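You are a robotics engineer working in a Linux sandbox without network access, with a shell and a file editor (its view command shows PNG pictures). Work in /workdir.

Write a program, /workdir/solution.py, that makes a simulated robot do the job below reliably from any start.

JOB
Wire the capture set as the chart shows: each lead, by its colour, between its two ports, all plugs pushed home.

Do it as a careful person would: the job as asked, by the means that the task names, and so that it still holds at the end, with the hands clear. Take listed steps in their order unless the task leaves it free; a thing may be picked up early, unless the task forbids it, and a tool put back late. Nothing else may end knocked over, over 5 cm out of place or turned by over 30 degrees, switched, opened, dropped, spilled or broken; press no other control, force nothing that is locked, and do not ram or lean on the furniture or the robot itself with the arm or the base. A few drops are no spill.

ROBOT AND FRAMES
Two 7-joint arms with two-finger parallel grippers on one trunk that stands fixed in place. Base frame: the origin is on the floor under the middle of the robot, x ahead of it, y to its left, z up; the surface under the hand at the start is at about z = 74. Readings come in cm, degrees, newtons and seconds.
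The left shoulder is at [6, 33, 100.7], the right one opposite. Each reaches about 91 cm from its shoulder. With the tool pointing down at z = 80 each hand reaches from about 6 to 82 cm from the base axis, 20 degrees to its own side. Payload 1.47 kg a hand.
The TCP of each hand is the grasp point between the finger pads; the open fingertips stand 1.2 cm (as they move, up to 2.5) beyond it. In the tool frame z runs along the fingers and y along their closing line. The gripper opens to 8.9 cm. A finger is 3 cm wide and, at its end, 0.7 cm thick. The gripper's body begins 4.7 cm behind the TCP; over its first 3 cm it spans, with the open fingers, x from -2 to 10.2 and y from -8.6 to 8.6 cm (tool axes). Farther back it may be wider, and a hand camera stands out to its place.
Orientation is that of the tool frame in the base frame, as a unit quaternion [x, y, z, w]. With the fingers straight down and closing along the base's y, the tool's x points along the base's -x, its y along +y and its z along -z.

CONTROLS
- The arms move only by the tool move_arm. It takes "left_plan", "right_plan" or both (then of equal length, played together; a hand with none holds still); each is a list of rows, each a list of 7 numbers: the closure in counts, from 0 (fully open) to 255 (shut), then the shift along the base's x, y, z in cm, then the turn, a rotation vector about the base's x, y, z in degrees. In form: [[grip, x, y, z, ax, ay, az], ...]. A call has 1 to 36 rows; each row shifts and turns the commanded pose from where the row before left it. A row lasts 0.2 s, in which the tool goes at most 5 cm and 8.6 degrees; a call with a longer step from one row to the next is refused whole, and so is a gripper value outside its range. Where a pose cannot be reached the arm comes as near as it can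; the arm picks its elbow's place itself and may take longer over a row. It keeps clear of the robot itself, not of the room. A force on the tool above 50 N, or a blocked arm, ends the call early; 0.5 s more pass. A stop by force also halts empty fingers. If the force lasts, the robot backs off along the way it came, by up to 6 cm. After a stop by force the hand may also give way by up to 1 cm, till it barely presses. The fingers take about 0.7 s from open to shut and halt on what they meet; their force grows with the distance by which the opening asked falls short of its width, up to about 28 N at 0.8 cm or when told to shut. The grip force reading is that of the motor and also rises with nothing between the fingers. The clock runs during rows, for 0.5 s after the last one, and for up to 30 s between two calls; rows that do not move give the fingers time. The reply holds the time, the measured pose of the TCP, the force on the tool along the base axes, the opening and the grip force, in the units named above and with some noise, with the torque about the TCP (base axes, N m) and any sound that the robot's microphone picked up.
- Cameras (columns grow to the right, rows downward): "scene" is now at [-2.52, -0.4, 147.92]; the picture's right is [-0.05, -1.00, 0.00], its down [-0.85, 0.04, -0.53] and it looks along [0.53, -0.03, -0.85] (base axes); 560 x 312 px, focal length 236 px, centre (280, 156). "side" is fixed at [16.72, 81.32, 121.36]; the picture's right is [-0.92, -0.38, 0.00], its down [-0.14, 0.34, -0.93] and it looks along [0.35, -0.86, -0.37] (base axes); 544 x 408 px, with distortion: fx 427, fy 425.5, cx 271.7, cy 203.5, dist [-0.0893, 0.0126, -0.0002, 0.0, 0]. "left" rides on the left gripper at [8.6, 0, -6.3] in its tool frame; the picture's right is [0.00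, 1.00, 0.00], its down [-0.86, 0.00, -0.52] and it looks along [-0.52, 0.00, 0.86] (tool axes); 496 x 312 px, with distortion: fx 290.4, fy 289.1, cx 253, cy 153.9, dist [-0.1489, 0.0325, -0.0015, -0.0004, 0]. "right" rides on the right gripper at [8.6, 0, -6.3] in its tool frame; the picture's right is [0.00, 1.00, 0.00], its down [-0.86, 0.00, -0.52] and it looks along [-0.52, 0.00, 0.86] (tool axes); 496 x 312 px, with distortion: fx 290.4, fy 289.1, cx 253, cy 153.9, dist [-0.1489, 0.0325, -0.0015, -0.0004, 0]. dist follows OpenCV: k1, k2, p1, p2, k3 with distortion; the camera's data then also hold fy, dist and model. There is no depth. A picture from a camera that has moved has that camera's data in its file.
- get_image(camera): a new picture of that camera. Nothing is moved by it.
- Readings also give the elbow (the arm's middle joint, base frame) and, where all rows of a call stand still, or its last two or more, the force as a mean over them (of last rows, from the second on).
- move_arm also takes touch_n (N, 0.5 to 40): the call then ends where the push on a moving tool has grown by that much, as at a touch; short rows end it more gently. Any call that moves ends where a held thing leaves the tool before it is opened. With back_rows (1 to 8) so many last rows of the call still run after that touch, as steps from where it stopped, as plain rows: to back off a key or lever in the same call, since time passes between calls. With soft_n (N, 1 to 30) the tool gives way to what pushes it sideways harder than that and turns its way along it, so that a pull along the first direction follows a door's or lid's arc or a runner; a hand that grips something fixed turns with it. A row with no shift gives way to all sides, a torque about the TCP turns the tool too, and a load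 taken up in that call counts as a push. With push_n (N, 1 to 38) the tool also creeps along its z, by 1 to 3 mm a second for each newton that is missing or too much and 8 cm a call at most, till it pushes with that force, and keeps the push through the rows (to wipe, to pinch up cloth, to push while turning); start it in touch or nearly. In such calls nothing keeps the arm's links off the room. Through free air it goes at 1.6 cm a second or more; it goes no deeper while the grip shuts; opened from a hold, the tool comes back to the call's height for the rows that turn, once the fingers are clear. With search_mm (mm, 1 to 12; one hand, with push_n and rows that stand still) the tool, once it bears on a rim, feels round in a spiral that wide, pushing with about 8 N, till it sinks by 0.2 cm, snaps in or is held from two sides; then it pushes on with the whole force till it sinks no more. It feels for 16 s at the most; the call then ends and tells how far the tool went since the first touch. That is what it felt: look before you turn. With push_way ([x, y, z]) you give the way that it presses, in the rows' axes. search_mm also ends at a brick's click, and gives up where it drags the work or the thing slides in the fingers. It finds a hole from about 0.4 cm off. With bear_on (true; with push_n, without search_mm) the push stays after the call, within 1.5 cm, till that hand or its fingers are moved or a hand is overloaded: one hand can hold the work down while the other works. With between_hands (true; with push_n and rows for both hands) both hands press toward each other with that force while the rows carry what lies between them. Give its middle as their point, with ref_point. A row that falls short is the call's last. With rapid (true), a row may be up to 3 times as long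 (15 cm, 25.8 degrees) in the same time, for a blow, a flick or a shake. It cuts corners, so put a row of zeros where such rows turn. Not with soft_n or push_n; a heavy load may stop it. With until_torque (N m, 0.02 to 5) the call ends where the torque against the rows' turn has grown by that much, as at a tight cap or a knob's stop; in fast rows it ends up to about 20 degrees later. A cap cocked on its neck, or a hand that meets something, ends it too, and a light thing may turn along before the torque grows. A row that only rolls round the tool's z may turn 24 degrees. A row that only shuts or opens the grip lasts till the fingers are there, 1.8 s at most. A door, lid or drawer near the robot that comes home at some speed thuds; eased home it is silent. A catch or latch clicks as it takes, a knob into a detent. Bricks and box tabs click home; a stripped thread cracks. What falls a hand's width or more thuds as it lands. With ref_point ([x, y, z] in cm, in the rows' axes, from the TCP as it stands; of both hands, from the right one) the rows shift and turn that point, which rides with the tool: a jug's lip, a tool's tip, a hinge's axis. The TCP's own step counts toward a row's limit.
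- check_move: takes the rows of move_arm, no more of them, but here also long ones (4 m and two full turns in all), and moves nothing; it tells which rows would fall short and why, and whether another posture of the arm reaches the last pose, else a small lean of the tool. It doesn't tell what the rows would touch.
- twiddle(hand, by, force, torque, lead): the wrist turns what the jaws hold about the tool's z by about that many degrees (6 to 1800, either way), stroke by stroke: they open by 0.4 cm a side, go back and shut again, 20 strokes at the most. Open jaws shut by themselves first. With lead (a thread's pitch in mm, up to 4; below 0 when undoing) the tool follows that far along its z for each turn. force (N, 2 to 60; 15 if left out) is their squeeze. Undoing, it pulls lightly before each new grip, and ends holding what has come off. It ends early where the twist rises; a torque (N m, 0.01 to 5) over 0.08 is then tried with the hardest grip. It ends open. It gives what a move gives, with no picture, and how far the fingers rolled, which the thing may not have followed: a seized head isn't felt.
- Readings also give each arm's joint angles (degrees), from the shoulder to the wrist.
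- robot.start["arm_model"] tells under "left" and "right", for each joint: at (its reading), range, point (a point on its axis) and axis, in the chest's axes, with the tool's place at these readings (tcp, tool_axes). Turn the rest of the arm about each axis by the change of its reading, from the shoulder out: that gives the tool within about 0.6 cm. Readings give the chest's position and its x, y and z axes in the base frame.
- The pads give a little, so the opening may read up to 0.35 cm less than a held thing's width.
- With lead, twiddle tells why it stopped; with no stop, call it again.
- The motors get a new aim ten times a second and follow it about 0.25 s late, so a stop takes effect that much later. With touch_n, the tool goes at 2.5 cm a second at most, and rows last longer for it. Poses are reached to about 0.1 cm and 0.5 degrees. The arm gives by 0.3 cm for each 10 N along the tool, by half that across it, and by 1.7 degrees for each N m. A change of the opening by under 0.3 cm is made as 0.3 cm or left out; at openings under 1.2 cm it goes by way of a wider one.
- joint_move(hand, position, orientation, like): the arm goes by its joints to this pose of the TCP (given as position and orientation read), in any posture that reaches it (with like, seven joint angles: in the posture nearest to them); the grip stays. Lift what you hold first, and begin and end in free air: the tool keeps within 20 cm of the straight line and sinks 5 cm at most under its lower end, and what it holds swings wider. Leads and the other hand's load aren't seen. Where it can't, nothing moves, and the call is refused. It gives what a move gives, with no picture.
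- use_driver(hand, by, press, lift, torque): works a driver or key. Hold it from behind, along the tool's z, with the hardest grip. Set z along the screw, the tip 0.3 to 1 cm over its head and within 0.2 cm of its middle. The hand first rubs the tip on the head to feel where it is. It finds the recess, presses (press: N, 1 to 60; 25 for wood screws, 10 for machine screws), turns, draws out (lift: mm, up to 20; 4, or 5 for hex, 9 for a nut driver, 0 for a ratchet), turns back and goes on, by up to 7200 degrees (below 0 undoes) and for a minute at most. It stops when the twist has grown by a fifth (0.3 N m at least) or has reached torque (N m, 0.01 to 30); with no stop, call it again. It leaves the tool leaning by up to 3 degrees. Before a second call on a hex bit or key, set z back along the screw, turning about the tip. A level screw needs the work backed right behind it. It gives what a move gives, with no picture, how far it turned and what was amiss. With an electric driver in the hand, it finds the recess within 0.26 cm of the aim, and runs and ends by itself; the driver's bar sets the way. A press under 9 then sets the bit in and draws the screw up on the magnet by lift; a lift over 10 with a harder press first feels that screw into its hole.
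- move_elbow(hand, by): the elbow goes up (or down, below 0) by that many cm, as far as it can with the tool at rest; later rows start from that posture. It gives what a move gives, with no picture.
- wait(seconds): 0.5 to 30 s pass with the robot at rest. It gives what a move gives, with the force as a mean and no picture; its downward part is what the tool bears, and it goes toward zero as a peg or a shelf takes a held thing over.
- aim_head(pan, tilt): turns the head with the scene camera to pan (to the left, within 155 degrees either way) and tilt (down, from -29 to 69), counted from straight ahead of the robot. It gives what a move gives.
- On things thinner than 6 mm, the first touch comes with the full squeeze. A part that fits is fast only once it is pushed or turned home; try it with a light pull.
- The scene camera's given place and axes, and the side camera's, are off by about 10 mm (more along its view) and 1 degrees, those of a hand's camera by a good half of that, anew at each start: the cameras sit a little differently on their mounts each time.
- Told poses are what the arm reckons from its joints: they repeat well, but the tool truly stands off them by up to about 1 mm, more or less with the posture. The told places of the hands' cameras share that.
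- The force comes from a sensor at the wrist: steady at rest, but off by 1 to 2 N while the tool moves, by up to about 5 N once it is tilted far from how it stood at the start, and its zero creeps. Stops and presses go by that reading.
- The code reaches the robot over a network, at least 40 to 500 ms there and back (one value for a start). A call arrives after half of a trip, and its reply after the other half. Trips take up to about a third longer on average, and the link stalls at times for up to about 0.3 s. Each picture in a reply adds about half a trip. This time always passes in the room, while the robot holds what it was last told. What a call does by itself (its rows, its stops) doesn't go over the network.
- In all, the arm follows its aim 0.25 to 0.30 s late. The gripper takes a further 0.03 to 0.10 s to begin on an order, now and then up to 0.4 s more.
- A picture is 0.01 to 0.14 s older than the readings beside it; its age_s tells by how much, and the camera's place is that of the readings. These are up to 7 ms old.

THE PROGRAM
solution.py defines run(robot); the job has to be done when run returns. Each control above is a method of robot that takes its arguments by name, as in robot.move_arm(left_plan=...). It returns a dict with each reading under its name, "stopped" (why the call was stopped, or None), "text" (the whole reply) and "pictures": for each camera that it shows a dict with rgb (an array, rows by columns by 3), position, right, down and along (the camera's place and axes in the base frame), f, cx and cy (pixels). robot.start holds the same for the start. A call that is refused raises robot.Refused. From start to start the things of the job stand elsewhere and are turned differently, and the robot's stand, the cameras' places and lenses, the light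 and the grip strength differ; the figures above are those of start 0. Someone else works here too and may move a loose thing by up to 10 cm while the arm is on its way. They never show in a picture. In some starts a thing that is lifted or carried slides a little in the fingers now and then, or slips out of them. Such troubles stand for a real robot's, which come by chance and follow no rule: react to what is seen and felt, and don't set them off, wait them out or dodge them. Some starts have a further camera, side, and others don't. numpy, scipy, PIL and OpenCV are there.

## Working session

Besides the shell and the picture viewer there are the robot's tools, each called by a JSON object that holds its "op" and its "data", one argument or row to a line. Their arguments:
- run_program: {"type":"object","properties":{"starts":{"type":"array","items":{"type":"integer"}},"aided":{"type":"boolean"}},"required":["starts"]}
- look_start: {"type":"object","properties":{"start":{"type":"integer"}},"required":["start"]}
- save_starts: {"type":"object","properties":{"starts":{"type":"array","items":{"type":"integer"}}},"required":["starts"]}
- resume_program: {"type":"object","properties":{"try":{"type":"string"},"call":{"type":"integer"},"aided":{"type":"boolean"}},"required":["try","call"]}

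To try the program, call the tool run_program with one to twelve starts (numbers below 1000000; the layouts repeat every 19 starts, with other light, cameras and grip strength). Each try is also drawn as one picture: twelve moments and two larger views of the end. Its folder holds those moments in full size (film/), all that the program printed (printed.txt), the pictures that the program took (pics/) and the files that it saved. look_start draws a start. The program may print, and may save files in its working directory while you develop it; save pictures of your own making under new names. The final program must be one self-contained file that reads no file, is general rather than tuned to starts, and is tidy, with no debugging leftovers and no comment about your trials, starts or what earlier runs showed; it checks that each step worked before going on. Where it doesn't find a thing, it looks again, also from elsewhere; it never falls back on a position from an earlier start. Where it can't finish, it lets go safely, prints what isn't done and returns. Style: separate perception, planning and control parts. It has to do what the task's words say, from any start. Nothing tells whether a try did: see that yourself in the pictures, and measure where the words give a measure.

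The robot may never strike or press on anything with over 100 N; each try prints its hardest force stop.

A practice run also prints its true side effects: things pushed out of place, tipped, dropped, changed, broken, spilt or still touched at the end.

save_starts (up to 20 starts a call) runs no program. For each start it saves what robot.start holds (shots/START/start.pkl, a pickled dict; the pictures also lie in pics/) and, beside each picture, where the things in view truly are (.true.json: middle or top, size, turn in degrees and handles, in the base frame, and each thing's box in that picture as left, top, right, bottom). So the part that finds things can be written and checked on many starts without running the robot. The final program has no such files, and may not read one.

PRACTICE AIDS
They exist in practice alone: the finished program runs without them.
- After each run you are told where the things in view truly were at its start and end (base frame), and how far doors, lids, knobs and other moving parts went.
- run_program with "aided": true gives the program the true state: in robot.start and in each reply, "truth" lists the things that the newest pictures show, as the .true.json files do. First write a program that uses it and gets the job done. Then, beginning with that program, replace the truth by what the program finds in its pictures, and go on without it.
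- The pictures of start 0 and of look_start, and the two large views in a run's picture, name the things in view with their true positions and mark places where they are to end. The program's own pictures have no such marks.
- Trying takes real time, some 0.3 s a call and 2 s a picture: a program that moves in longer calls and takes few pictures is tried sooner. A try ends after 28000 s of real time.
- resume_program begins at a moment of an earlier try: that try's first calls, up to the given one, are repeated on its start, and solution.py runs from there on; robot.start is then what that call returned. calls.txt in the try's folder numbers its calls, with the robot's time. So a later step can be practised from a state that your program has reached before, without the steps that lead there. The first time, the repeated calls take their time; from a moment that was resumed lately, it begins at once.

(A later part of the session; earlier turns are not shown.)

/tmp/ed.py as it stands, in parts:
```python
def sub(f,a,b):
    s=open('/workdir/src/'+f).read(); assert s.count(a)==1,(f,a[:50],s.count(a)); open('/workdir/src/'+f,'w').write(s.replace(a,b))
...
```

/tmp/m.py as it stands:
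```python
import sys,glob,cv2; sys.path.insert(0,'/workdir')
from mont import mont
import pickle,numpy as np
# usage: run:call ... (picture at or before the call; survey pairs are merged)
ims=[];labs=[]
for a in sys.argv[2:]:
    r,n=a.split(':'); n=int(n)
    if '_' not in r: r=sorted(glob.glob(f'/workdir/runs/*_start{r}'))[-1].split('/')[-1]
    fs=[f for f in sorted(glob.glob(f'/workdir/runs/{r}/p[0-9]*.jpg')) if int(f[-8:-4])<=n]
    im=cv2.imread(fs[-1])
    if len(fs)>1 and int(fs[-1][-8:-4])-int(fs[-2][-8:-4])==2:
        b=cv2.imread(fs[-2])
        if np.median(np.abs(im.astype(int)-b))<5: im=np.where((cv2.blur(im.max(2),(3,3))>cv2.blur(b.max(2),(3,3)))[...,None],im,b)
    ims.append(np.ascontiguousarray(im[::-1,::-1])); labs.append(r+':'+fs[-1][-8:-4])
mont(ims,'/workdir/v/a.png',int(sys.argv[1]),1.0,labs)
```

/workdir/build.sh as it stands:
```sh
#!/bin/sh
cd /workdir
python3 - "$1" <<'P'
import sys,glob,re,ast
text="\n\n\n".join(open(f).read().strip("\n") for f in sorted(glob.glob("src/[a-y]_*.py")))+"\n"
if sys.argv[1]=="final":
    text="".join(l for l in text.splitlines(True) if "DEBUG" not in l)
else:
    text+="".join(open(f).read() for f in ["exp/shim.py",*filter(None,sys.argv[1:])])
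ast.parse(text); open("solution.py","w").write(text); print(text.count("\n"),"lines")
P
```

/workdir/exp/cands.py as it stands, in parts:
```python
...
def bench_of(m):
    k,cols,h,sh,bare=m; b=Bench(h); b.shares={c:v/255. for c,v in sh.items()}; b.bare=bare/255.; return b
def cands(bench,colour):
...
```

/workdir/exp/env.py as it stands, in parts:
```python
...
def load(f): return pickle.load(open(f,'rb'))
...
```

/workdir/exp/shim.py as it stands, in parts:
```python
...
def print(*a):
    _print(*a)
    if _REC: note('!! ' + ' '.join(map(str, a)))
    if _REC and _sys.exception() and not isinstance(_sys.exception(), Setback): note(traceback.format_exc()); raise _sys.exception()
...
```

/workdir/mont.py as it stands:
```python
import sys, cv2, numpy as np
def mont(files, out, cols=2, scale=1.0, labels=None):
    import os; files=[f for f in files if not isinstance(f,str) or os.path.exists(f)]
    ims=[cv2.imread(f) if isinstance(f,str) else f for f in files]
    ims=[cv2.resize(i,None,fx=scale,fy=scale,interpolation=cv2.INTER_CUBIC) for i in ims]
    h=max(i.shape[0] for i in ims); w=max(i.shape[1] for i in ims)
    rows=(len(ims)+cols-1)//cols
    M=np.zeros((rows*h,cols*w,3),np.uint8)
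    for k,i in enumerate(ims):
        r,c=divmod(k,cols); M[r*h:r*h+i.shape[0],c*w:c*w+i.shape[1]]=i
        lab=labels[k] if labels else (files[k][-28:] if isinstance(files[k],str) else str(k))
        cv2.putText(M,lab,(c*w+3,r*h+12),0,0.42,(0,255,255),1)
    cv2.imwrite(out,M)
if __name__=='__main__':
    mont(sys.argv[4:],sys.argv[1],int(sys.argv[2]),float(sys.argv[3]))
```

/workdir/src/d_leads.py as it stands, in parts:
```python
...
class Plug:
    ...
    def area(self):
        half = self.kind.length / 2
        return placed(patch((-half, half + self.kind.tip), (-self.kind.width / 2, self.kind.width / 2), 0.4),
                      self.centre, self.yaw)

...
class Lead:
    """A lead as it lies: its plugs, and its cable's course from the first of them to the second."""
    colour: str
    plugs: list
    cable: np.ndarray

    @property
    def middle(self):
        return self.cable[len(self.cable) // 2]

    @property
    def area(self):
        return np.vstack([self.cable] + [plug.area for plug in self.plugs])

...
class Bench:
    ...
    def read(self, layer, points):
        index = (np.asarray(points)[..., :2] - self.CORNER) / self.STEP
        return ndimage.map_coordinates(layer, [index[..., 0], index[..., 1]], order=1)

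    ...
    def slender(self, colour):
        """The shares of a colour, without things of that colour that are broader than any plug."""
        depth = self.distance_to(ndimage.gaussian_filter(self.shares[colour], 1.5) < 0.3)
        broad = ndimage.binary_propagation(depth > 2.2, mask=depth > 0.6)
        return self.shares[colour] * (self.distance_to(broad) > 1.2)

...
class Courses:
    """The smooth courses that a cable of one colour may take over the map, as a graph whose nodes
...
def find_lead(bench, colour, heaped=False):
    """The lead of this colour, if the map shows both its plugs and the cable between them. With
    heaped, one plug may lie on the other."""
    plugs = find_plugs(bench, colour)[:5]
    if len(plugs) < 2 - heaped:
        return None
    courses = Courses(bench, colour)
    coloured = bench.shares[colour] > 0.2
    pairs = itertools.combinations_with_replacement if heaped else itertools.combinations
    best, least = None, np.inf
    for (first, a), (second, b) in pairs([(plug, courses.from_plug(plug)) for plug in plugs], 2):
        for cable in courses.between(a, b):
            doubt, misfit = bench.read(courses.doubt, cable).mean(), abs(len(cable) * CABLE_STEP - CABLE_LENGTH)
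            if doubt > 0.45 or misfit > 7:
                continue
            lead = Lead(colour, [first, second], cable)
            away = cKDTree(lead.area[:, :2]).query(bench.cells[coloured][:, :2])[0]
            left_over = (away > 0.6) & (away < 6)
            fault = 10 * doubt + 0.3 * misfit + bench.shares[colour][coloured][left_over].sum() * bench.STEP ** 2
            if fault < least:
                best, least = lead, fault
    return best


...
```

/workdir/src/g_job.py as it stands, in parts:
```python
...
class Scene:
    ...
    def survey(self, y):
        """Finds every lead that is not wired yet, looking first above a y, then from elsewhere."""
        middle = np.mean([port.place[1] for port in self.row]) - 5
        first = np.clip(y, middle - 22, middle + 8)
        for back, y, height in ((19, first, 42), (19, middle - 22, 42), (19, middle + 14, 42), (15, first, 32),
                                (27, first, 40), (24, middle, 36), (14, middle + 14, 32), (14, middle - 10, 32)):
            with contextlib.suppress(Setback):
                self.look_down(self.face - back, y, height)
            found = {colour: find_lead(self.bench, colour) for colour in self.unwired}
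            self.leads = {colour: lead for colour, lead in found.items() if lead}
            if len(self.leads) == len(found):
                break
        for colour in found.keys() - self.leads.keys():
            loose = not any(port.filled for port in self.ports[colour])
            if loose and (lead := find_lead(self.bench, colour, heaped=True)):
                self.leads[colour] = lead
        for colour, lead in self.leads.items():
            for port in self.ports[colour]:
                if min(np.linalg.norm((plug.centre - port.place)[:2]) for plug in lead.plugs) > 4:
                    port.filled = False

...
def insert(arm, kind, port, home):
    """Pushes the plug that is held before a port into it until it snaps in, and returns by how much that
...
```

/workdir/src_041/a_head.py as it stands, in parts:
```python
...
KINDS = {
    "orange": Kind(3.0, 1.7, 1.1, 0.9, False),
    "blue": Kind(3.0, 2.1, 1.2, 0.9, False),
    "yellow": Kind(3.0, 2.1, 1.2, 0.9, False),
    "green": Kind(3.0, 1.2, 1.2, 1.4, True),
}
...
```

View /workdir/v/a.png

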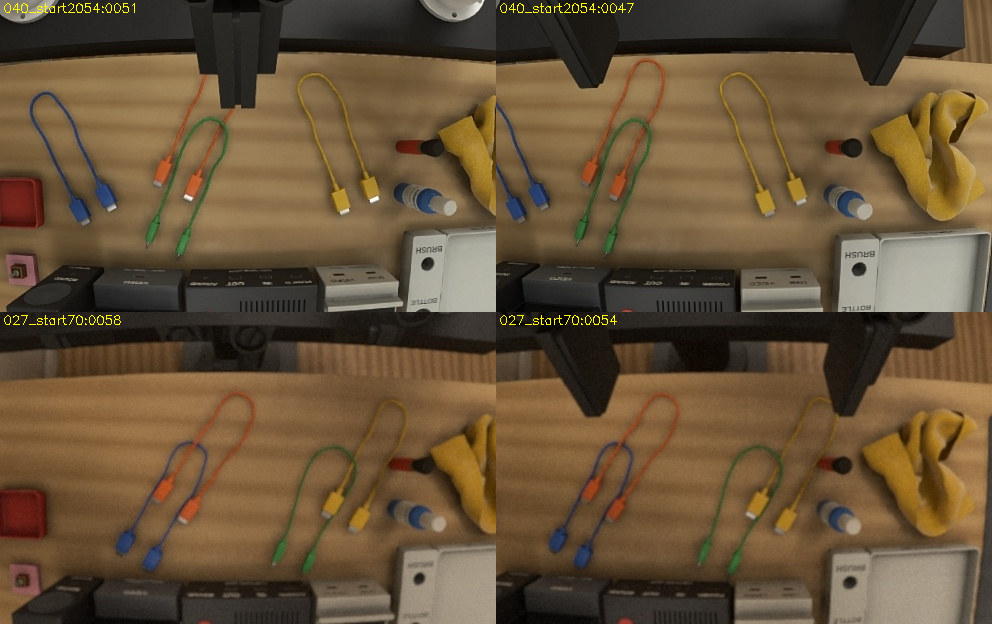

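```bash
cd /workdir && python3 - <<'E'
import sys
sys.path.insert(0,'/tmp')
from ed import sub
sub('d_leads.py','''    """A lead as it lies: its plugs, and its cable's course from the first of them to the second."""
    colour: str
    plugs: list
    cable: np.ndarray
''','''    """A lead as it lies: its plugs, its cable's course from the first of them to the second, and how much
    of that course was guessed rather than seen."""
    colour: str
    plugs: list
    cable: np.ndarray
    doubt: float = 0.0
''')
sub('d_leads.py','''    """The lead of this colour, if the map shows both its plugs and the cable between them. With
    heaped, one plug may lie on the other."""''','''    """The lead that best accounts for a colour on the map, if that shows both its plugs and the cable
    between them. With heaped, one plug may lie on the other."""''')
sub('d_leads.py','''    courses = Courses(bench, colour)
    coloured = bench.shares[colour] > 0.2
''','''    courses, own = Courses(bench, colour), bench.slender(colour)
    spots, amounts = bench.cells[own > 0.2][:, :2], own[own > 0.2] * bench.STEP ** 2
''')
sub('d_leads.py','''            lead = Lead(colour, [first, second], cable)
            away = cKDTree(lead.area[:, :2]).query(bench.cells[coloured][:, :2])[0]
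            left_over = (away > 0.6) & (away < 6)
            fault = 10 * doubt + 0.3 * misfit + bench.shares[colour][coloured][left_over].sum() * bench.STEP ** 2
''','''            lead = Lead(colour, [first, second], cable, doubt)
            left_over = amounts[cKDTree(lead.area[:, :2]).query(spots)[0] > 0.6].sum()
            fault = 10 * doubt + 0.3 * misfit + left_over
''')
sub('g_job.py','''            if len(self.leads) == len(found):
''','''            if all(lead and lead.doubt < 0.33 for lead in found.values()):
''')
E
for s in 2095 2100; do grep -n -B12 -A8 '!! Setback' runs/044_start$s/notes.txt | cut -c1-200; echo; done
```

```text
23- 123  267.0 10.16 5365 o@22,15,0 y~16,0 y@22,1,0 O b@22,15,0 B Y g@22,3,0 G
24- 123  267.0 == MOVE o@22,15,0
25- 125  279.7 REFUSED joint_move it found no way there; nothing moved
26- 129  286.5 pinch right [21.38 18.29 74.2 ] -108.87 2.20 0.00 -0.28
27- 132  295.9 down [ 0.02 -0.05  0.11]
28- 134  298.1 gap 0.32
29- 146  324.3 survey o:[[39, 20, 0], [38, 9, -6]] b:[[41, -7, 0], [41, -12, -12]] y:[[42, 29, 12], [42, 34, 6]] g:[[21, -34, -90], [31, -34, -90]]
30- 146  324.3 9.49 1764 g@22,1,0 y~16,0 y@26,-16,-90 O b@22,15,0 B G y@22,9,0 Y
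31- 146  324.3 == MOVE g@22,1,0
32- 149  335.7 pinch right [ 25.05 -16.5   74.2 ] 21.44 2.20 1.25 0.20
33- 153  346.7 down [0.02 0.   0.3 ]
34- 155  348.9 gap 0.00
35: 155  348.9 !! Setback: the fingers did not get the cable alone.
36- 163  364.2 survey o:[[39, 9, 0], [40, 20, 6]] b:[[42, -7, 0], [41, -11, -6]] y:[[42, 29, 12], [42, 34, 6]] g:[[31, -34, -84], [21, -34, -96]]
37- 163  364.2 11.29 2226 y~16,0 g@22,1,0 y@26,-16,-90 O b@22,15,0 B G y@22,9,0 Y
38- 163  364.2 == MOVE y~16,0
39- 166  379.5 pinch right [25.37 26.92 74.2 ] 156.82 2.20 3.00 1.04
40- 169  388.0 down [-0.06  0.07  0.1 ]
41- 171  390.5 gap 0.27
42- 183  406.0 survey o:[[39, 20, 0], [38, 9, -6]] b:[[41, -7, 0], [41, -12, -12]] y:[[43, 29, 30], [39, 33, 18]] g:[[31, -34, -84], [21, -34, -96]]
43- 183  406.0 9.21 492 y@22,1,0 o@22,21,0 O b@22,15,0 B Y g@22,3,0 G

12-  82  170.8 survey o:[[34, 2, 6], [35, -2, 6]] b:[[36, -18, 24], [38, -22, 24]] y:[[30, -36, 90], [23, -35, 84]] g:[[47, 0, -12], [46, -5, -12]]
13-  82  170.8 11.10 1280 b~-30,0 g@22,-10,0 O b@22,8,0 G B y@22,-6,0 Y
14-  82  170.8 == MOVE b~-30,0
15-  86  188.8 pinch left [ 23.51 -22.99  74.19] 30.33 2.20 6.00 1.64
16-  90  200.1 down [ 0.1  -0.04  0.1 ]
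17-  92  202.9 gap 0.29
18- 102  218.6 extra 15 18.11
19- 108  228.5 survey o:[[34, 2, 6], [35, -2, 6]] b:[[37, -22, -6], [38, -17, -6]] y:[[30, -36, 90], [22, -35, 84]] g:[[47, 0, -12], [46, -5, -18]]
20- 108  228.5 11.80 1317 b@22,12,0 g@22,-18,0 G b@22,-20,0 O b@22,8,0 B y@22,-6,0 Y
21- 108  228.5 == MOVE b@22,12,0
22- 109  228.5 REFUSED joint_move it found no way there; nothing moved
23- 111  241.2 REFUSED joint_move it found no way there; nothing moved
24: 111  241.2 !! Setback: the left arm found no way.
25- 117  251.0 survey o:[[34, 2, 6], [35, -2, 6]] b:[[37, -17, -6], [37, -22, -6]] y:[[30, -36, 90], [22, -35, 84]] g:[[47, 0, -12], [46, -5, -12]]
26- 121  262.3 cross ('green', 'orange') {('green', 'orange')}
27- 121  262.3 12.68 2408 b~0,4 b@22,12,0 g@22,-18,0 G b@22,-20,0 O b@22,8,0 B y@22,-6,0 Y
28- 121  262.3 == MOVE b~0,4
29- 125  277.1 pinch left [ 22.08 -15.66  74.19] 6.20 2.20 4.25 1.28
30- 129  288.1 down [ 0.02 -0.02  0.11]
31- 131  290.6 gap 0.29
32- 143  309.7 survey o:[[34, 2, 6], [35, -2, 6]] b:[[40, -22, 0], [42, -17, -6]] y:[[30, -36, 90], [22, -35, 84]] g:[[47, 0, -12], [46, -5, -12]]
```

```bash
cd /workdir && cat exp/brief.sh; grep -h ' short ' runs/044_*/notes.txt | awk '{print $5}' | sort -n | awk '{a[NR]=$1} END{print NR, a[1], a[int(NR*.05)], a[int(NR*.5)], a[int(NR*.95)], a[NR-2], a[NR-1], a[NR]}'; grep -c '== ' runs/044_*/notes.txt; grep -h 'HEARD' runs/044_*/notes.txt | awk '{$1="";$2="";print}' | cut -c1-60 | sort | uniq -c
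```

```text
#!/bin/sh
# brief notes of a run: $1 run, $2 first call, $3 last call
awk -v a=${2:-0} -v b=${3:-99999} '$1>=a && $1<=b' /workdir/runs/$1/notes.txt | grep -E "==|!!|STOP|REFUSED|search|Trace|Error|cross|HEARD" | grep -v "HEARD snap" | cut -c1-4,12-150
176 -0.16 -0.10 -0.00 0.12 0.17 0.21 0.26
runs/044_start2090/notes.txt:17
runs/044_start2092/notes.txt:14
runs/044_start2094/notes.txt:16
runs/044_start2095/notes.txt:19
runs/044_start2097/notes.txt:17
runs/044_start2098/notes.txt:19
runs/044_start2100/notes.txt:16
runs/044_start2101/notes.txt:13
runs/044_start2102/notes.txt:17
runs/044_start2104/notes.txt:15
runs/044_start2106/notes.txt:18
runs/044_start2108/notes.txt:11
     88   HEARD snap
```

```bash
cd /workdir && python3 /tmp/m.py 2 044_start2095:146 044_start2095:149 044_start2095:163 044_start2095:166; cat /tmp/el.py | head -20; python3 /tmp/el.py 044_start2095 147 156 | cut -c1-250
```

```text
exec(open('/workdir/exp/env.py').read())
np.set_printoptions(precision=1,suppress=True,linewidth=200)
run=sys.argv[1]; st,calls=load(f'/workdir/runs/{run}/record.pkl')
for a,b in zip(sys.argv[2::2],sys.argv[3::2]):
  print()
  for n in range(int(a),int(b)+1):
    name,k,r=calls[n-1]
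    if name not in('move_arm','joint_move') or isinstance(r,str): continue
    s=k.get('hand') or ('left' if 'left_plan' in k else 'right')
    R=Rotation.from_quat(r[s+'_orientation']); yaw=bearing(-R.apply([1,0,0]))
    print(n,name[0],s[0],len(k.get(s+'_plan',[])),np.array(r[s+'_position']),round(yaw),'elb',np.array(r[s+'_elbow']),np.array(r[s+'_joint angles']).round().astype(int),np.array(r[s+'_contact_force']).round(),(r['stopped'] or '')[:40])

147 j r 0 [ 25.1 -16.5  92.8] 18 elb [-16.9 -24.1 117.5] [-13 -63  44 157  39  80 165] [-0. -0.  0.] 
148 m r 4 [ 25.  -16.5  84.5] 18 elb [-15.5 -24.  119.3] [-12 -56  58 165  51  65 164] [-0.  0.  0.] 
150 m r 2 [ 25.  -16.5  84.5] 18 elb [-15.5 -24.1 119.3] [-12 -56  58 165  51  65 164] [-0. -0.  0.] 
151 m r 2 [ 25.  -16.5  84.5] 22 elb [-15.2 -24.2 119.7] [-11 -55  57 165  51  64 161] [-0.  0.  0.] 
152 m r 12 [ 25.1 -16.5  78.9] 22 elb [ -6.  -28.2 127.5] [ -2 -30  55 170  43  37 170] [-0.  0.  0.] 
153 m r 16 [ 25.1 -16.5  76.7] 22 elb [ -0.9 -28.8 129.3] [ -1 -20  52 171  38  27 174] [ 0. -0. -0.] 
154 m r 1 [ 25.1 -16.5  76.8] 22 elb [ -1.1 -28.8 129.3] [  0 -20  52 171  38  27 174] [-0.  0.  0.] 
155 m r 2 [ 25.1 -16.5  76.8] 21 elb [ -1.2 -28.8 129.3] [  0 -20  52 171  38  27 174] [ 0.  0. -0.] 
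156 m r 1 [ 25.1 -16.5  76.8] 21 elb [ -1.2 -28.8 129.3] [  0 -20  52 171  38  27 174] [ 0. -0.  0.] 
```

View /workdir/v/a.png

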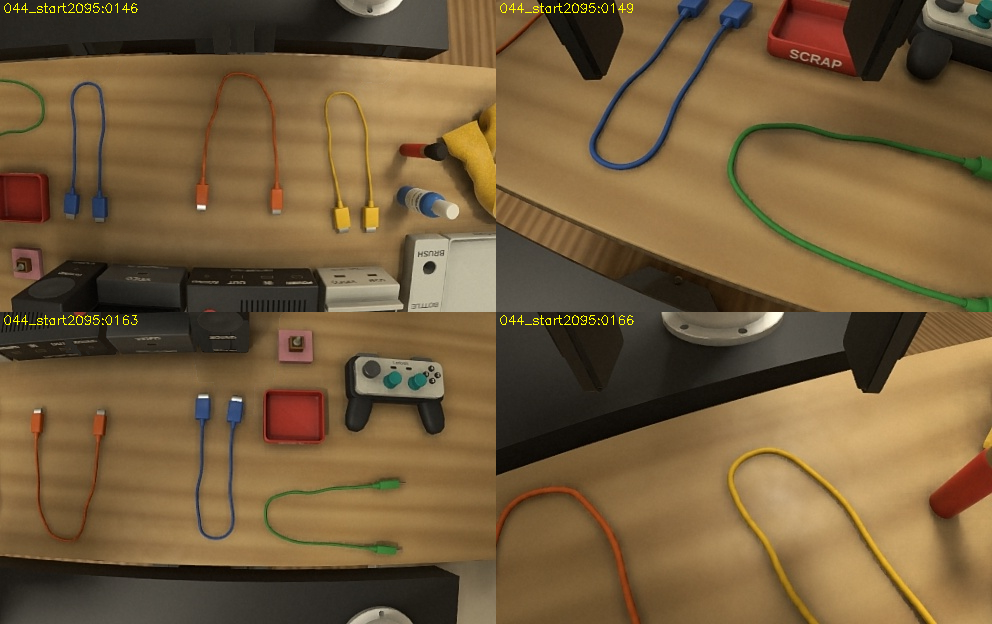

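```bash
cd /workdir && cat > /tmp/r2.py <<'E'
exec(open('/workdir/exp/cands.py').read().split("if __name__")[0])
for run,ks in (('044_start2108',(154,175,253)),('040_start2054',(51,)),('044_start2090',(51,))):
    for m in pickle.load(gzip.open(f'/workdir/exp/maps/{run}.pkl.gz')):
        if m[0] in ks:
            b=bench_of(m)
            print(run,m[0],[(c,[p.centre[:2].round().tolist() for p in l.plugs],round(l.doubt,2)) for c in KINDS if (l:=find_lead(b,c))])
E
python3 /tmp/r2.py; ./build.sh; cp -r src src_045
```

```text
044_start2108 154 [('orange', [[55.0, 5.0], [54.0, 0.0]], np.float64(0.09)), ('blue', [[50.0, 31.0], [49.0, 22.0]], np.float64(0.18)), ('yellow', [[34.0, -35.0], [39.0, -35.0]], np.float64(0.11)), ('green', [[50.0, 14.0], [50.0, 9.0]], np.float64(0.21))]
044_start2108 175 [('orange', [[54.0, 0.0], [56.0, 5.0]], np.float64(0.09)), ('blue', [[50.0, 31.0], [49.0, 22.0]], np.float64(0.2)), ('yellow', [[34.0, -35.0], [39.0, -35.0]], np.float64(0.1)), ('green', [[43.0, -20.0], [46.0, -16.0]], np.float64(0.18))]
044_start2108 253 [('orange', [[55.0, 5.0], [54.0, 0.0]], np.float64(0.08)), ('blue', [[50.0, 31.0], [49.0, 22.0]], np.float64(0.18)), ('yellow', [[34.0, -34.0], [39.0, -35.0]], np.float64(0.11)), ('green', [[43.0, -20.0], [46.0, -17.0]], np.float64(0.13))]
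040_start2054 51 [('orange', [[37.0, -7.0], [35.0, -11.0]], np.float64(0.08)), ('blue', [[39.0, -20.0], [41.0, -24.0]], np.float64(0.43)), ('yellow', [[39.0, 14.0], [38.0, 19.0]], np.float64(0.09)), ('green', [[44.0, -13.0], [46.0, -9.0]], np.float64(0.14))]
044_start2090 51 [('orange', [[46.0, -1.0], [48.0, 4.0]], np.float64(0.07)), ('blue', [[43.0, -9.0], [43.0, -14.0]], np.float64(0.44)), ('yellow', [[45.0, 23.0], [45.0, 19.0]], np.float64(0.12)), ('green', [[52.0, 22.0], [51.0, 17.0]], np.float64(0.11))]
2243 lines
```

{"op": "run_program", "data": {
  "starts": [2108,2127,2146,2091,2093,2096,2099,2103,2105,2107,2121,2165]
}}

```text
start 2108: the program ran to its end; ended at 1032 s after 543 calls; force stops 0; side effects: none; picture: runs/045_start2108/film.png
truly, at the start (base frame, cm): orange lead middle [45.1, 8.8, 74.8]; orange plug middle [55.8, 5.0, 74.5], turned -122.0 degrees; orange plug middle [53.3, 0.9, 74.5], turned -122.0 degrees; blue lead middle [34.8, -4.4, 74.3]; blue plug middle [46.4, -4.8, 74.6], turned -104.0 degrees; blue plug middle [45.2, -9.5, 74.6], turned -104.0 degrees; yellow lead middle [40.2, 16.0, 74.4]; yellow plug middle [48.9, 23.7, 74.6], turned -62.0 degrees; yellow plug middle [51.2, 19.6, 74.6], turned -62.0 degrees; green lead middle [39.2, 12.3, 74.4]; green plug middle [50.7, 13.5, 74.6], turned -95.0 degrees; green plug middle [50.8, 10.0, 74.6], turned -90.0 degrees; red scrap tray middle [50.0, -24.5, 75.0], turned -90.0 degrees; lens brush middle [42.0, 34.0, 78.4], turned -90.0 degrees; small spray bottle middle [49.0, 34.5, 79.3], turned -90.0 degrees; worn stick module middle [61.0, -25.0, 76.0], turned -90.0 degrees
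truly, at the end (base frame, cm): orange lead middle [47.9, 23.1, 76.2]; orange plug middle [58.9, 28.4, 77.2], turned -90.0 degrees; orange plug middle [58.9, 17.5, 77.2], turned -90.0 degrees; blue lead middle [47.9, 18.6, 75.6]; blue plug middle [58.9, 23.6, 77.2], turned -90.0 degrees; blue plug middle [58.9, 13.3, 77.2], turned -90.0 degrees; yellow lead middle [48.1, 2.6, 75.5]; yellow plug middle [58.9, 9.1, 77.2], turned -90.0 degrees; yellow plug middle [58.9, -4.3, 77.2], turned -90.0 degrees; green lead middle [48.9, -5.0, 76.2]; green plug middle [59.2, -14.5, 77.2], turned 90.0 degrees; green plug middle [59.2, 4.9, 77.2], turned 90.0 degrees
Done: all plugs were seen home in their ports.
end 1031.5 543

start 2127: the program ran to its end; ended at 972 s after 541 calls; force stops 0; side effects: none; picture: runs/045_start2127/film.png
truly, at the start (base frame, cm): orange lead middle [45.1, 8.8, 74.8]; orange plug middle [55.8, 5.0, 74.5], turned -122.0 degrees; orange plug middle [53.3, 0.9, 74.5], turned -122.0 degrees; blue lead middle [34.8, -4.4, 74.3]; blue plug middle [46.4, -4.8, 74.6], turned -104.0 degrees; blue plug middle [45.2, -9.5, 74.6], turned -104.0 degrees; yellow lead middle [40.2, 16.0, 74.4]; yellow plug middle [48.9, 23.7, 74.6], turned -62.0 degrees; yellow plug middle [51.2, 19.6, 74.6], turned -62.0 degrees; green lead middle [39.2, 12.3, 74.4]; green plug middle [50.7, 13.5, 74.6], turned -95.0 degrees; green plug middle [50.8, 10.0, 74.6], turned -90.0 degrees; lens brush middle [42.0, 34.0, 78.4], turned -90.0 degrees; small spray bottle middle [49.0, 34.5, 79.3], turned -90.0 degrees; red scrap tray middle [50.0, -24.5, 75.0], turned -90.0 degrees; duster middle [41.4, 49.3, 76.1], its own corners [[33.3, 54.2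, 74.3], [40.1, 48.7, 74.1], [37.3, 44.5, 76.2], [49.2, 60.3, 74.1]], 28% lying open
truly, at the end (base frame, cm): orange lead middle [47.9, 23.1, 76.2]; orange plug middle [58.9, 28.4, 77.2], turned -90.0 degrees; orange plug middle [58.9, 17.5, 77.2], turned -90.0 degrees; blue lead middle [47.9, 18.6, 75.6]; blue plug middle [58.9, 23.6, 77.2], turned -90.0 degrees; blue plug middle [58.9, 13.3, 77.2], turned -90.0 degrees; yellow lead middle [48.1, 2.7, 75.5]; yellow plug middle [58.9, 9.1, 77.2], turned -90.0 degrees; yellow plug middle [58.9, -4.3, 77.2], turned -90.0 degrees; green lead middle [48.9, -5.0, 76.1]; green plug middle [59.2, -14.5, 77.2], turned 90.0 degrees; green plug middle [59.2, 4.9, 77.2], turned 90.0 degrees
Done: all plugs were seen home in their ports.
end 971.5 541

start 2146: the program ran to its end; ended at 1130 s after 548 calls; force stops 0; side effects: none; picture: runs/045_start2146/film.png
truly, at the start (base frame, cm): orange lead middle [45.1, 8.8, 74.8]; orange plug middle [55.8, 5.0, 74.5], turned -122.0 degrees; orange plug middle [53.3, 0.9, 74.5], turned -122.0 degrees; blue lead middle [34.8, -4.4, 74.3]; blue plug middle [46.4, -4.8, 74.6], turned -104.0 degrees; blue plug middle [45.2, -9.5, 74.6], turned -104.0 degrees; yellow lead middle [40.2, 16.0, 74.4]; yellow plug middle [48.9, 23.7, 74.6], turned -62.0 degrees; yellow plug middle [51.2, 19.5, 74.6], turned -62.0 degrees; green lead middle [39.2, 12.2, 74.4]; green plug middle [50.7, 13.4, 74.6], turned -95.0 degrees; green plug middle [50.8, 10.0, 74.6], turned -90.0 degrees; lens brush middle [42.0, 34.0, 78.4], turned -90.0 degrees; red scrap tray middle [50.0, -24.5, 75.0], turned -90.0 degrees; small spray bottle middle [49.0, 34.5, 79.3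], turned -90.0 degrees; worn stick module middle [61.0, -25.0, 76.0], turned -90.0 degrees
truly, at the end (base frame, cm): orange lead middle [47.9, 23.0, 76.2]; orange plug middle [58.9, 28.4, 77.2], turned -90.0 degrees; orange plug middle [58.9, 17.5, 77.2], turned -90.0 degrees; blue lead middle [47.9, 18.6, 75.6]; blue plug middle [58.9, 23.6, 77.2], turned -90.0 degrees; blue plug middle [58.9, 13.3, 77.2], turned -90.0 degrees; yellow lead middle [48.1, 2.4, 75.8]; yellow plug middle [58.9, 9.1, 77.1], turned -90.0 degrees; yellow plug middle [58.9, -4.3, 77.2], turned -90.0 degrees; green lead middle [48.9, -4.4, 75.8]; green plug middle [59.2, 4.9, 77.2], turned -90.0 degrees; green plug middle [59.2, -14.5, 77.2], turned 67.0 degrees
Done: all plugs were seen home in their ports.
end 1130.0 548

start 2091: the program ran to its end; ended at 1112 s after 533 calls; force stops 0; side effects: none; picture: runs/045_start2091/film.png
truly, at the start (base frame, cm): orange lead middle [34.4, -4.0, 74.3]; orange plug middle [44.0, 2.4, 74.5], turned -69.0 degrees; orange plug middle [45.7, -2.1, 74.5], turned -69.0 degrees; blue lead middle [34.0, -16.3, 74.3]; blue plug middle [43.0, -9.0, 74.6], turned -63.0 degrees; blue plug middle [45.2, -13.3, 74.6], turned -63.0 degrees; yellow lead middle [35.5, 29.7, 74.3]; yellow plug middle [46.8, 27.3, 74.6], turned -114.0 degrees; yellow plug middle [44.8, 22.9, 74.6], turned -114.0 degrees; green lead middle [35.5, 7.8, 74.3]; green plug middle [46.0, 13.0, 74.6], turned -75.0 degrees; green plug middle [47.2, 8.4, 74.6], turned -75.0 degrees; small spray bottle middle [44.0, 34.5, 79.3], turned -90.0 degrees; lens brush middle [37.0, 34.0, 78.4], turned -90.0 degrees; red scrap tray middle [45.0, -24.5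, 75.0], turned -90.0 degrees; duster middle [36.4, 49.3, 76.1], its own corners [[28.3, 54.2, 74.3], [35.1, 48.7, 74.1], [32.3, 44.5, 76.2], [44.2, 60.3, 74.1]], 28% lying open
truly, at the end (base frame, cm): orange lead middle [43.0, 23.0, 75.7]; orange plug middle [53.9, 28.4, 77.2], turned -90.0 degrees; orange plug middle [53.9, 17.5, 77.2], turned -91.0 degrees; blue lead middle [42.9, 18.6, 75.9]; blue plug middle [53.8, 23.6, 77.2], turned -89.0 degrees; blue plug middle [53.9, 13.3, 77.3], turned -90.0 degrees; yellow lead middle [43.1, 2.3, 75.6]; yellow plug middle [53.9, 9.1, 77.2], turned -90.0 degrees; yellow plug middle [53.9, -4.3, 77.2], turned -90.0 degrees; green lead middle [43.8, -4.7, 75.9]; green plug middle [54.2, 4.9, 77.2], turned -90.0 degrees; green plug middle [54.2, -14.5, 77.2], turned -90.0 degrees
Done: all plugs were seen home in their ports.
end 1111.9 533

start 2093: the program ran to its end; ended at 955 s after 563 calls; force stops 0; side effects: none; picture: runs/045_start2093/film.png
truly, at the start (base frame, cm): orange lead middle [33.2, -6.6, 74.3]; orange plug middle [42.2, 0.6, 74.5], turned -63.0 degrees; orange plug middle [44.3, -3.7, 74.5], turned -63.0 degrees; blue lead middle [34.9, -17.7, 74.3]; blue plug middle [46.2, -15.0, 74.6], turned -89.0 degrees; blue plug middle [46.3, -19.8, 74.6], turned -89.0 degrees; yellow lead middle [32.0, 24.1, 74.3]; yellow plug middle [43.1, 20.7, 74.6], turned -119.0 degrees; yellow plug middle [40.7, 16.5, 74.6], turned -119.0 degrees; green lead middle [28.3, 8.2, 74.3]; green plug middle [40.0, 9.4, 74.6], turned -96.0 degrees; green plug middle [39.5, 4.6, 74.6], turned -96.0 degrees; small spray bottle middle [39.0, 29.5, 79.3], turned -90.0 degrees; lens brush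 middle [32.0, 29.0, 78.4], turned -90.0 degrees; worn stick module middle [51.0, -30.0, 76.0], turned -90.0 degrees; red scrap tray middle [40.0, -29.5, 75.0], turned -90.0 degrees
truly, at the end (base frame, cm): orange lead middle [38.0, 18.0, 75.7]; orange plug middle [49.0, 23.4, 77.2], turned -90.0 degrees; orange plug middle [48.9, 12.5, 77.2], turned -90.0 degrees; blue lead middle [37.9, 13.5, 75.7]; blue plug middle [48.9, 18.6, 77.2], turned -90.0 degrees; blue plug middle [48.9, 8.3, 77.2], turned -90.0 degrees; yellow lead middle [38.1, -2.5, 75.6]; yellow plug middle [48.9, 4.1, 77.2], turned -90.0 degrees; yellow plug middle [48.9, -9.3, 77.2], turned -90.0 degrees; green lead middle [38.8, -9.8, 75.9]; green plug middle [49.2, -0.1, 77.2], turned -90.0 degrees; green plug middle [49.2, -19.5, 77.2], turned -90.0 degrees
Done: all plugs were seen home in their ports.
end 954.6 563

start 2096: the program ran to its end; ended at 1020 s after 510 calls; force stops 0; side effects: none; picture: runs/045_start2096/film.png
truly, at the start (base frame, cm): orange lead middle [32.7, -8.9, 74.5]; orange plug middle [43.7, -4.6, 74.5], turned -82.0 degrees; orange plug middle [43.9, -9.3, 74.5], turned -82.0 degrees; blue lead middle [36.0, -15.9, 74.4]; blue plug middle [47.0, -18.3, 74.6], turned -114.0 degrees; blue plug middle [45.4, -22.9, 74.6], turned -117.0 degrees; yellow lead middle [36.0, 14.0, 74.3]; yellow plug middle [47.5, 12.7, 74.6], turned -109.0 degrees; yellow plug middle [45.9, 8.1, 74.6], turned -109.0 degrees; green lead middle [38.1, 0.1, 74.3]; green plug middle [49.3, 3.9, 74.6], turned -83.0 degrees; green plug middle [49.9, -0.9, 74.6], turned -83.0 degrees; small spray bottle middle [44.0, 24.5, 79.3], turned -90.0 degrees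; lens brush middle [37.0, 24.0, 78.4], turned -90.0 degrees; red scrap tray middle [45.0, -34.5, 75.0], turned -90.0 degrees; caddy middle [59.5, 37.2, 75.4], turned -90.0 degrees
truly, at the end (base frame, cm): orange lead middle [43.0, 12.8, 75.6]; orange plug middle [53.9, 18.4, 77.2], turned -90.0 degrees; orange plug middle [53.9, 7.5, 77.2], turned -90.0 degrees; blue lead middle [42.9, 8.5, 75.7]; blue plug middle [53.9, 13.6, 77.2], turned -90.0 degrees; blue plug middle [53.9, 3.3, 77.2], turned -90.0 degrees; yellow lead middle [43.1, -7.5, 75.6]; yellow plug middle [53.9, -0.9, 77.2], turned -90.0 degrees; yellow plug middle [53.9, -14.3, 77.2], turned -90.0 degrees; green lead middle [43.8, -14.8, 75.6]; green plug middle [54.2, -5.1, 77.2], turned -90.0 degrees; green plug middle [54.2, -24.5, 77.2], turned -90.0 degrees
Done: all plugs were seen home in their ports.
end 1019.8 510

start 2099: the program ran to its end; ended at 974 s after 583 calls; force stops 0; side effects: none; picture: runs/045_start2099/film.png
truly, at the start (base frame, cm): orange lead middle [41.1, 7.9, 74.3]; orange plug middle [52.4, 5.2, 74.5], turned -112.0 degrees; orange plug middle [50.2, 1.0, 74.5], turned -118.0 degrees; blue lead middle [38.4, -1.8, 74.3]; blue plug middle [49.5, -5.0, 74.6], turned -118.0 degrees; blue plug middle [47.3, -9.2, 74.6], turned -118.0 degrees; yellow lead middle [38.7, 24.8, 74.3]; yellow plug middle [49.8, 28.2, 74.6], turned -85.0 degrees; yellow plug middle [50.2, 23.4, 74.6], turned -85.0 degrees; green lead middle [36.7, 14.9, 74.4]; green plug middle [48.1, 18.8, 74.6], turned -81.0 degrees; green plug middle [48.2, 14.1, 74.6], turned -82.0 degrees; red scrap tray middle [45.0, -24.5, 75.0], turned -90.0 degrees; worn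 stick module middle [56.0, -25.0, 76.0], turned -90.0 degrees; lens brush middle [37.0, 34.0, 78.4], turned -90.0 degrees; pink parts holder middle [56.0, -25.0, 74.5], turned -90.0 degrees
truly, at the end (base frame, cm): orange lead middle [43.0, 23.0, 75.6]; orange plug middle [53.9, 28.4, 77.2], turned -90.0 degrees; orange plug middle [53.9, 17.5, 77.2], turned -90.0 degrees; blue lead middle [43.0, 18.7, 75.7]; blue plug middle [53.9, 23.6, 77.2], turned -90.0 degrees; blue plug middle [53.9, 13.3, 77.2], turned -90.0 degrees; yellow lead middle [43.1, 2.4, 75.6]; yellow plug middle [53.9, 9.1, 77.2], turned -90.0 degrees; yellow plug middle [53.9, -4.3, 77.2], turned -90.0 degrees; green lead middle [43.9, -4.8, 75.6]; green plug middle [54.2, 4.9, 77.2], turned -90.0 degrees; green plug middle [54.2, -14.5, 77.2], turned -90.0 degrees
Setback: the left hand did not get where it was sent: stopped in row 5 (left hand): the force on the tool changed by as much as was asked; the commanded pose now lies on the row's line, as far along as the tool got.
Done: all plugs were seen home in their ports.
end 974.2 583

start 2103: the program ran to its end; ended at 934 s after 520 calls; force stops 0; side effects: none; picture: runs/045_start2103/film.png
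truly, at the start (base frame, cm): orange lead middle [33.6, -2.8, 74.4]; orange plug middle [44.3, -7.3, 74.5], turned -126.0 degrees; orange plug middle [41.4, -11.2, 74.6], turned -125.0 degrees; blue lead middle [40.9, -9.5, 74.3]; blue plug middle [51.8, -13.1, 74.6], turned -120.0 degrees; blue plug middle [49.4, -17.3, 74.6], turned -120.0 degrees; yellow lead middle [34.5, 21.3, 74.3]; yellow plug middle [45.6, 18.0, 74.6], turned -120.0 degrees; yellow plug middle [43.3, 13.9, 74.6], turned -120.0 degrees; green lead middle [41.2, 12.6, 74.4]; green plug middle [52.6, 10.4, 74.6], turned -111.0 degrees; green plug middle [50.9, 5.9, 74.6], turned -111.0 degrees; small spray bottle middle [44.0, 24.5, 79.3], turned -90.0 degrees; lens brush middle [37.0, 24.0, 78.4], turned -90.0 degrees; red scrap tray middle [45.0, -34.5, 75.0], turned -90.0 degrees; worn stick module middle [56.0, -35.0, 76.0], turned -90.0 degrees
truly, at the end (base frame, cm): orange lead middle [43.0, 13.1, 75.8]; orange plug middle [53.9, 18.4, 77.2], turned -90.0 degrees; orange plug middle [53.9, 7.5, 77.2], turned -90.0 degrees; blue lead middle [42.9, 8.5, 75.6]; blue plug middle [53.9, 13.6, 77.2], turned -90.0 degrees; blue plug middle [53.9, 3.3, 77.2], turned -90.0 degrees; yellow lead middle [43.1, -7.6, 75.7]; yellow plug middle [53.9, -0.9, 77.2], turned -90.0 degrees; yellow plug middle [53.9, -14.3, 77.2], turned -90.0 degrees; green lead middle [43.8, -14.7, 75.6]; green plug middle [54.2, -5.1, 77.2], turned -90.0 degrees; green plug middle [54.2, -24.5, 77.2], turned -90.0 degrees
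Setback: the fingers met something beside the plug.
Done: all plugs were seen home in their ports.
end 933.6 520

start 2105: the program ran to its end; ended at 779 s after 451 calls; force stops 0; side effects: none; picture: runs/045_start2105/film.png
truly, at the start (base frame, cm): orange lead middle [36.5, -2.6, 74.4]; orange plug middle [46.6, 2.9, 74.5], turned -75.0 degrees; orange plug middle [48.0, -1.8, 74.6], turned -74.0 degrees; blue lead middle [38.4, -7.4, 74.3]; blue plug middle [48.7, -12.6, 74.6], turned -129.0 degrees; blue plug middle [45.7, -16.3, 74.6], turned -129.0 degrees; yellow lead middle [36.3, 15.3, 74.3]; yellow plug middle [45.1, 22.8, 74.6], turned -62.0 degrees; yellow plug middle [47.3, 18.6, 74.6], turned -62.0 degrees; green lead middle [41.2, 5.4, 74.7]; green plug middle [52.5, 7.2, 74.6], turned -88.0 degrees; green plug middle [52.6, 2.4, 74.6], turned -88.0 degrees; small spray bottle middle [44.0, 34.5, 79.3], turned -90.0 degrees; lens brush middle [37.0, 34.0, 78.4], turned -90.0 degrees; caddy middle [59.5, 47.2, 75.4], turned -90.0 degrees; red scrap tray middle [45.0, -24.5, 75.0], turned -90.0 degrees
truly, at the end (base frame, cm): orange lead middle [43.0, 23.0, 75.7]; orange plug middle [53.9, 28.4, 77.2], turned -90.0 degrees; orange plug middle [53.9, 17.5, 77.2], turned -90.0 degrees; blue lead middle [42.9, 18.7, 75.8]; blue plug middle [53.9, 23.6, 77.2], turned -90.0 degrees; blue plug middle [53.9, 13.3, 77.2], turned -90.0 degrees; yellow lead middle [43.1, 2.5, 75.6]; yellow plug middle [53.9, 9.1, 77.2], turned -90.0 degrees; yellow plug middle [53.9, -4.3, 77.2], turned -90.0 degrees; green lead middle [43.9, -4.4, 76.3]; green plug middle [54.2, 4.9, 77.2], turned -90.0 degrees; green plug middle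 [54.2, -14.5, 77.2], turned -90.0 degrees
Done: all plugs were seen home in their ports.
end 779.0 451

start 2107: the program ran to its end; ended at 833 s after 451 calls; force stops 0; side effects: none; picture: runs/045_start2107/film.png
truly, at the start (base frame, cm): orange lead middle [36.4, -3.9, 74.3]; orange plug middle [47.9, -5.2, 74.5], turned -108.0 degrees; orange plug middle [46.4, -9.7, 74.5], turned -108.0 degrees; blue lead middle [35.4, -21.1, 74.3]; blue plug middle [46.1, -16.5, 74.6], turned -79.0 degrees; blue plug middle [47.0, -21.2, 74.6], turned -79.0 degrees; yellow lead middle [40.7, 11.8, 74.3]; yellow plug middle [50.4, 18.1, 74.6], turned -69.0 degrees; yellow plug middle [52.1, 13.6, 74.6], turned -69.0 degrees; green lead middle [46.3, -1.3, 74.3]; green plug middle [57.7, 0.0, 74.6], turned -88.0 degrees; green plug middle [57.8, -4.8, 74.6], turned -88.0 degrees; lens brush middle [42.0, 24.0, 78.4], turned -90.0 degrees; small spray bottle middle [49.0, 24.5, 79.3], turned -90.0 degrees; red scrap tray middle [50.0, -34.5, 75.0], turned -90.0 degrees; worn stick module middle [61.0, -35.0, 76.0], turned -90.0 degrees
truly, at the end (base frame, cm): orange lead middle [48.0, 13.1, 75.8]; orange plug middle [58.9, 18.4, 77.2], turned -90.0 degrees; orange plug middle [58.9, 7.5, 77.2], turned -90.0 degrees; blue lead middle [47.9, 8.4, 75.6]; blue plug middle [58.9, 13.6, 77.2], turned -90.0 degrees; blue plug middle [58.9, 3.3, 77.2], turned -90.0 degrees; yellow lead middle [48.1, -7.5, 75.7]; yellow plug middle [58.9, -0.9, 77.2], turned -90.0 degrees; yellow plug middle [58.9, -14.3, 77.2], turned -90.0 degrees; green lead middle [48.9, -14.4, 75.5]; green plug middle [59.2, -5.1, 77.2], turned -90.0 degrees; green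 plug middle [59.2, -24.5, 77.2], turned -90.0 degrees
Done: all plugs were seen home in their ports.
end 832.9 451

start 2121: the program ran to its end; ended at 996 s after 513 calls; force stops 0; side effects: none; picture: runs/045_start2121/film.png
truly, at the start (base frame, cm): orange lead middle [34.1, -1.5, 74.4]; orange plug middle [43.0, 4.1, 74.5], turned -77.0 degrees; orange plug middle [46.2, 0.6, 74.5], turned -74.0 degrees; blue lead middle [33.5, -6.9, 74.4]; blue plug middle [44.7, -10.2, 74.6], turned -122.0 degrees; blue plug middle [42.2, -14.4, 74.6], turned -117.0 degrees; yellow lead middle [33.3, 17.3, 74.3]; yellow plug middle [43.7, 22.7, 74.6], turned -71.0 degrees; yellow plug middle [44.5, 18.5, 74.6], turned -74.0 degrees; green lead middle [32.6, 11.7, 74.4]; green plug middle [44.2, 11.2, 74.6], turned -102.0 degrees; green plug middle [43.7, 8.4, 74.6], turned -97.0 degrees; small spray bottle middle [39.0, 34.5, 79.3], turned -90.0 degrees; lens brush middle [32.0, 34.0, 78.4], turned -90.0 degrees; red scrap tray middle [40.0, -24.5, 75.0], turned -90.0 degrees; worn stick module middle [51.0, -25.0, 76.0], turned -90.0 degrees
truly, at the end (base frame, cm): orange lead middle [38.0, 23.1, 75.6]; orange plug middle [48.9, 28.4, 77.2], turned -90.0 degrees; orange plug middle [48.9, 17.5, 77.2], turned -90.0 degrees; blue lead middle [37.9, 18.6, 75.6]; blue plug middle [48.9, 23.6, 77.2], turned -90.0 degrees; blue plug middle [48.9, 13.3, 77.1], turned -90.0 degrees; yellow lead middle [38.1, 2.4, 75.7]; yellow plug middle [48.9, 9.1, 77.2], turned -90.0 degrees; yellow plug middle [48.9, -4.3, 77.2], turned -90.0 degrees; green lead middle [38.8, -4.9, 75.7]; green plug middle [49.2, 4.9, 77.2], turned -90.0 degrees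; green plug middle [49.2, -14.5, 77.2], turned -90.0 degrees
Done: all plugs were seen home in their ports.
end 996.2 513

start 2165: the program ran to its end; ended at 1015 s after 572 calls; force stops 0; side effects: none; picture: runs/045_start2165/film.png
truly, at the start (base frame, cm): orange lead middle [45.1, 8.8, 74.8]; orange plug middle [55.8, 5.0, 74.5], turned -122.0 degrees; orange plug middle [53.3, 0.9, 74.5], turned -122.0 degrees; blue lead middle [34.8, -4.4, 74.3]; blue plug middle [46.4, -4.8, 74.6], turned -104.0 degrees; blue plug middle [45.2, -9.5, 74.6], turned -104.0 degrees; yellow lead middle [40.2, 16.0, 74.4]; yellow plug middle [48.9, 23.7, 74.6], turned -62.0 degrees; yellow plug middle [51.2, 19.6, 74.6], turned -62.0 degrees; green lead middle [39.2, 12.3, 74.4]; green plug middle [50.7, 13.5, 74.6], turned -95.0 degrees; green plug middle [50.8, 10.0, 74.6], turned -90.0 degrees; lens brush middle [42.0, 34.0, 78.4], turned -90.0 degrees; small spray bottle middle [49.0, 34.5, 79.3], turned -90.0 degrees; red scrap tray middle [50.0, -24.5, 75.0], turned -90.0 degrees; duster middle [41.4, 49.3, 76.1], its own corners [[33.3, 54.2, 74.3], [40.1, 48.7, 74.1], [37.3, 44.5, 76.2], [49.2, 60.3, 74.1]], 28% lying open
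truly, at the end (base frame, cm): orange lead middle [47.9, 23.1, 76.2]; orange plug middle [58.9, 28.4, 77.2], turned -90.0 degrees; orange plug middle [58.9, 17.5, 77.2], turned -90.0 degrees; blue lead middle [47.9, 18.6, 75.6]; blue plug middle [58.9, 23.6, 77.2], turned -90.0 degrees; blue plug middle [58.9, 13.3, 77.2], turned -90.0 degrees; yellow lead middle [48.1, 2.5, 76.0]; yellow plug middle [58.9, 9.1, 77.2], turned -90.0 degrees; yellow plug middle [58.9, -4.3, 77.2], turned -90.0 degrees; green lead middle [48.9, -4.4, 76.0]; green plug middle [59.2, 4.9, 77.2], turned -90.0 degrees; green plug middle [59.2, -14.5, 77.2], turned -75.0 degrees
Done: all plugs were seen home in their ports.
end 1014.7 572
```

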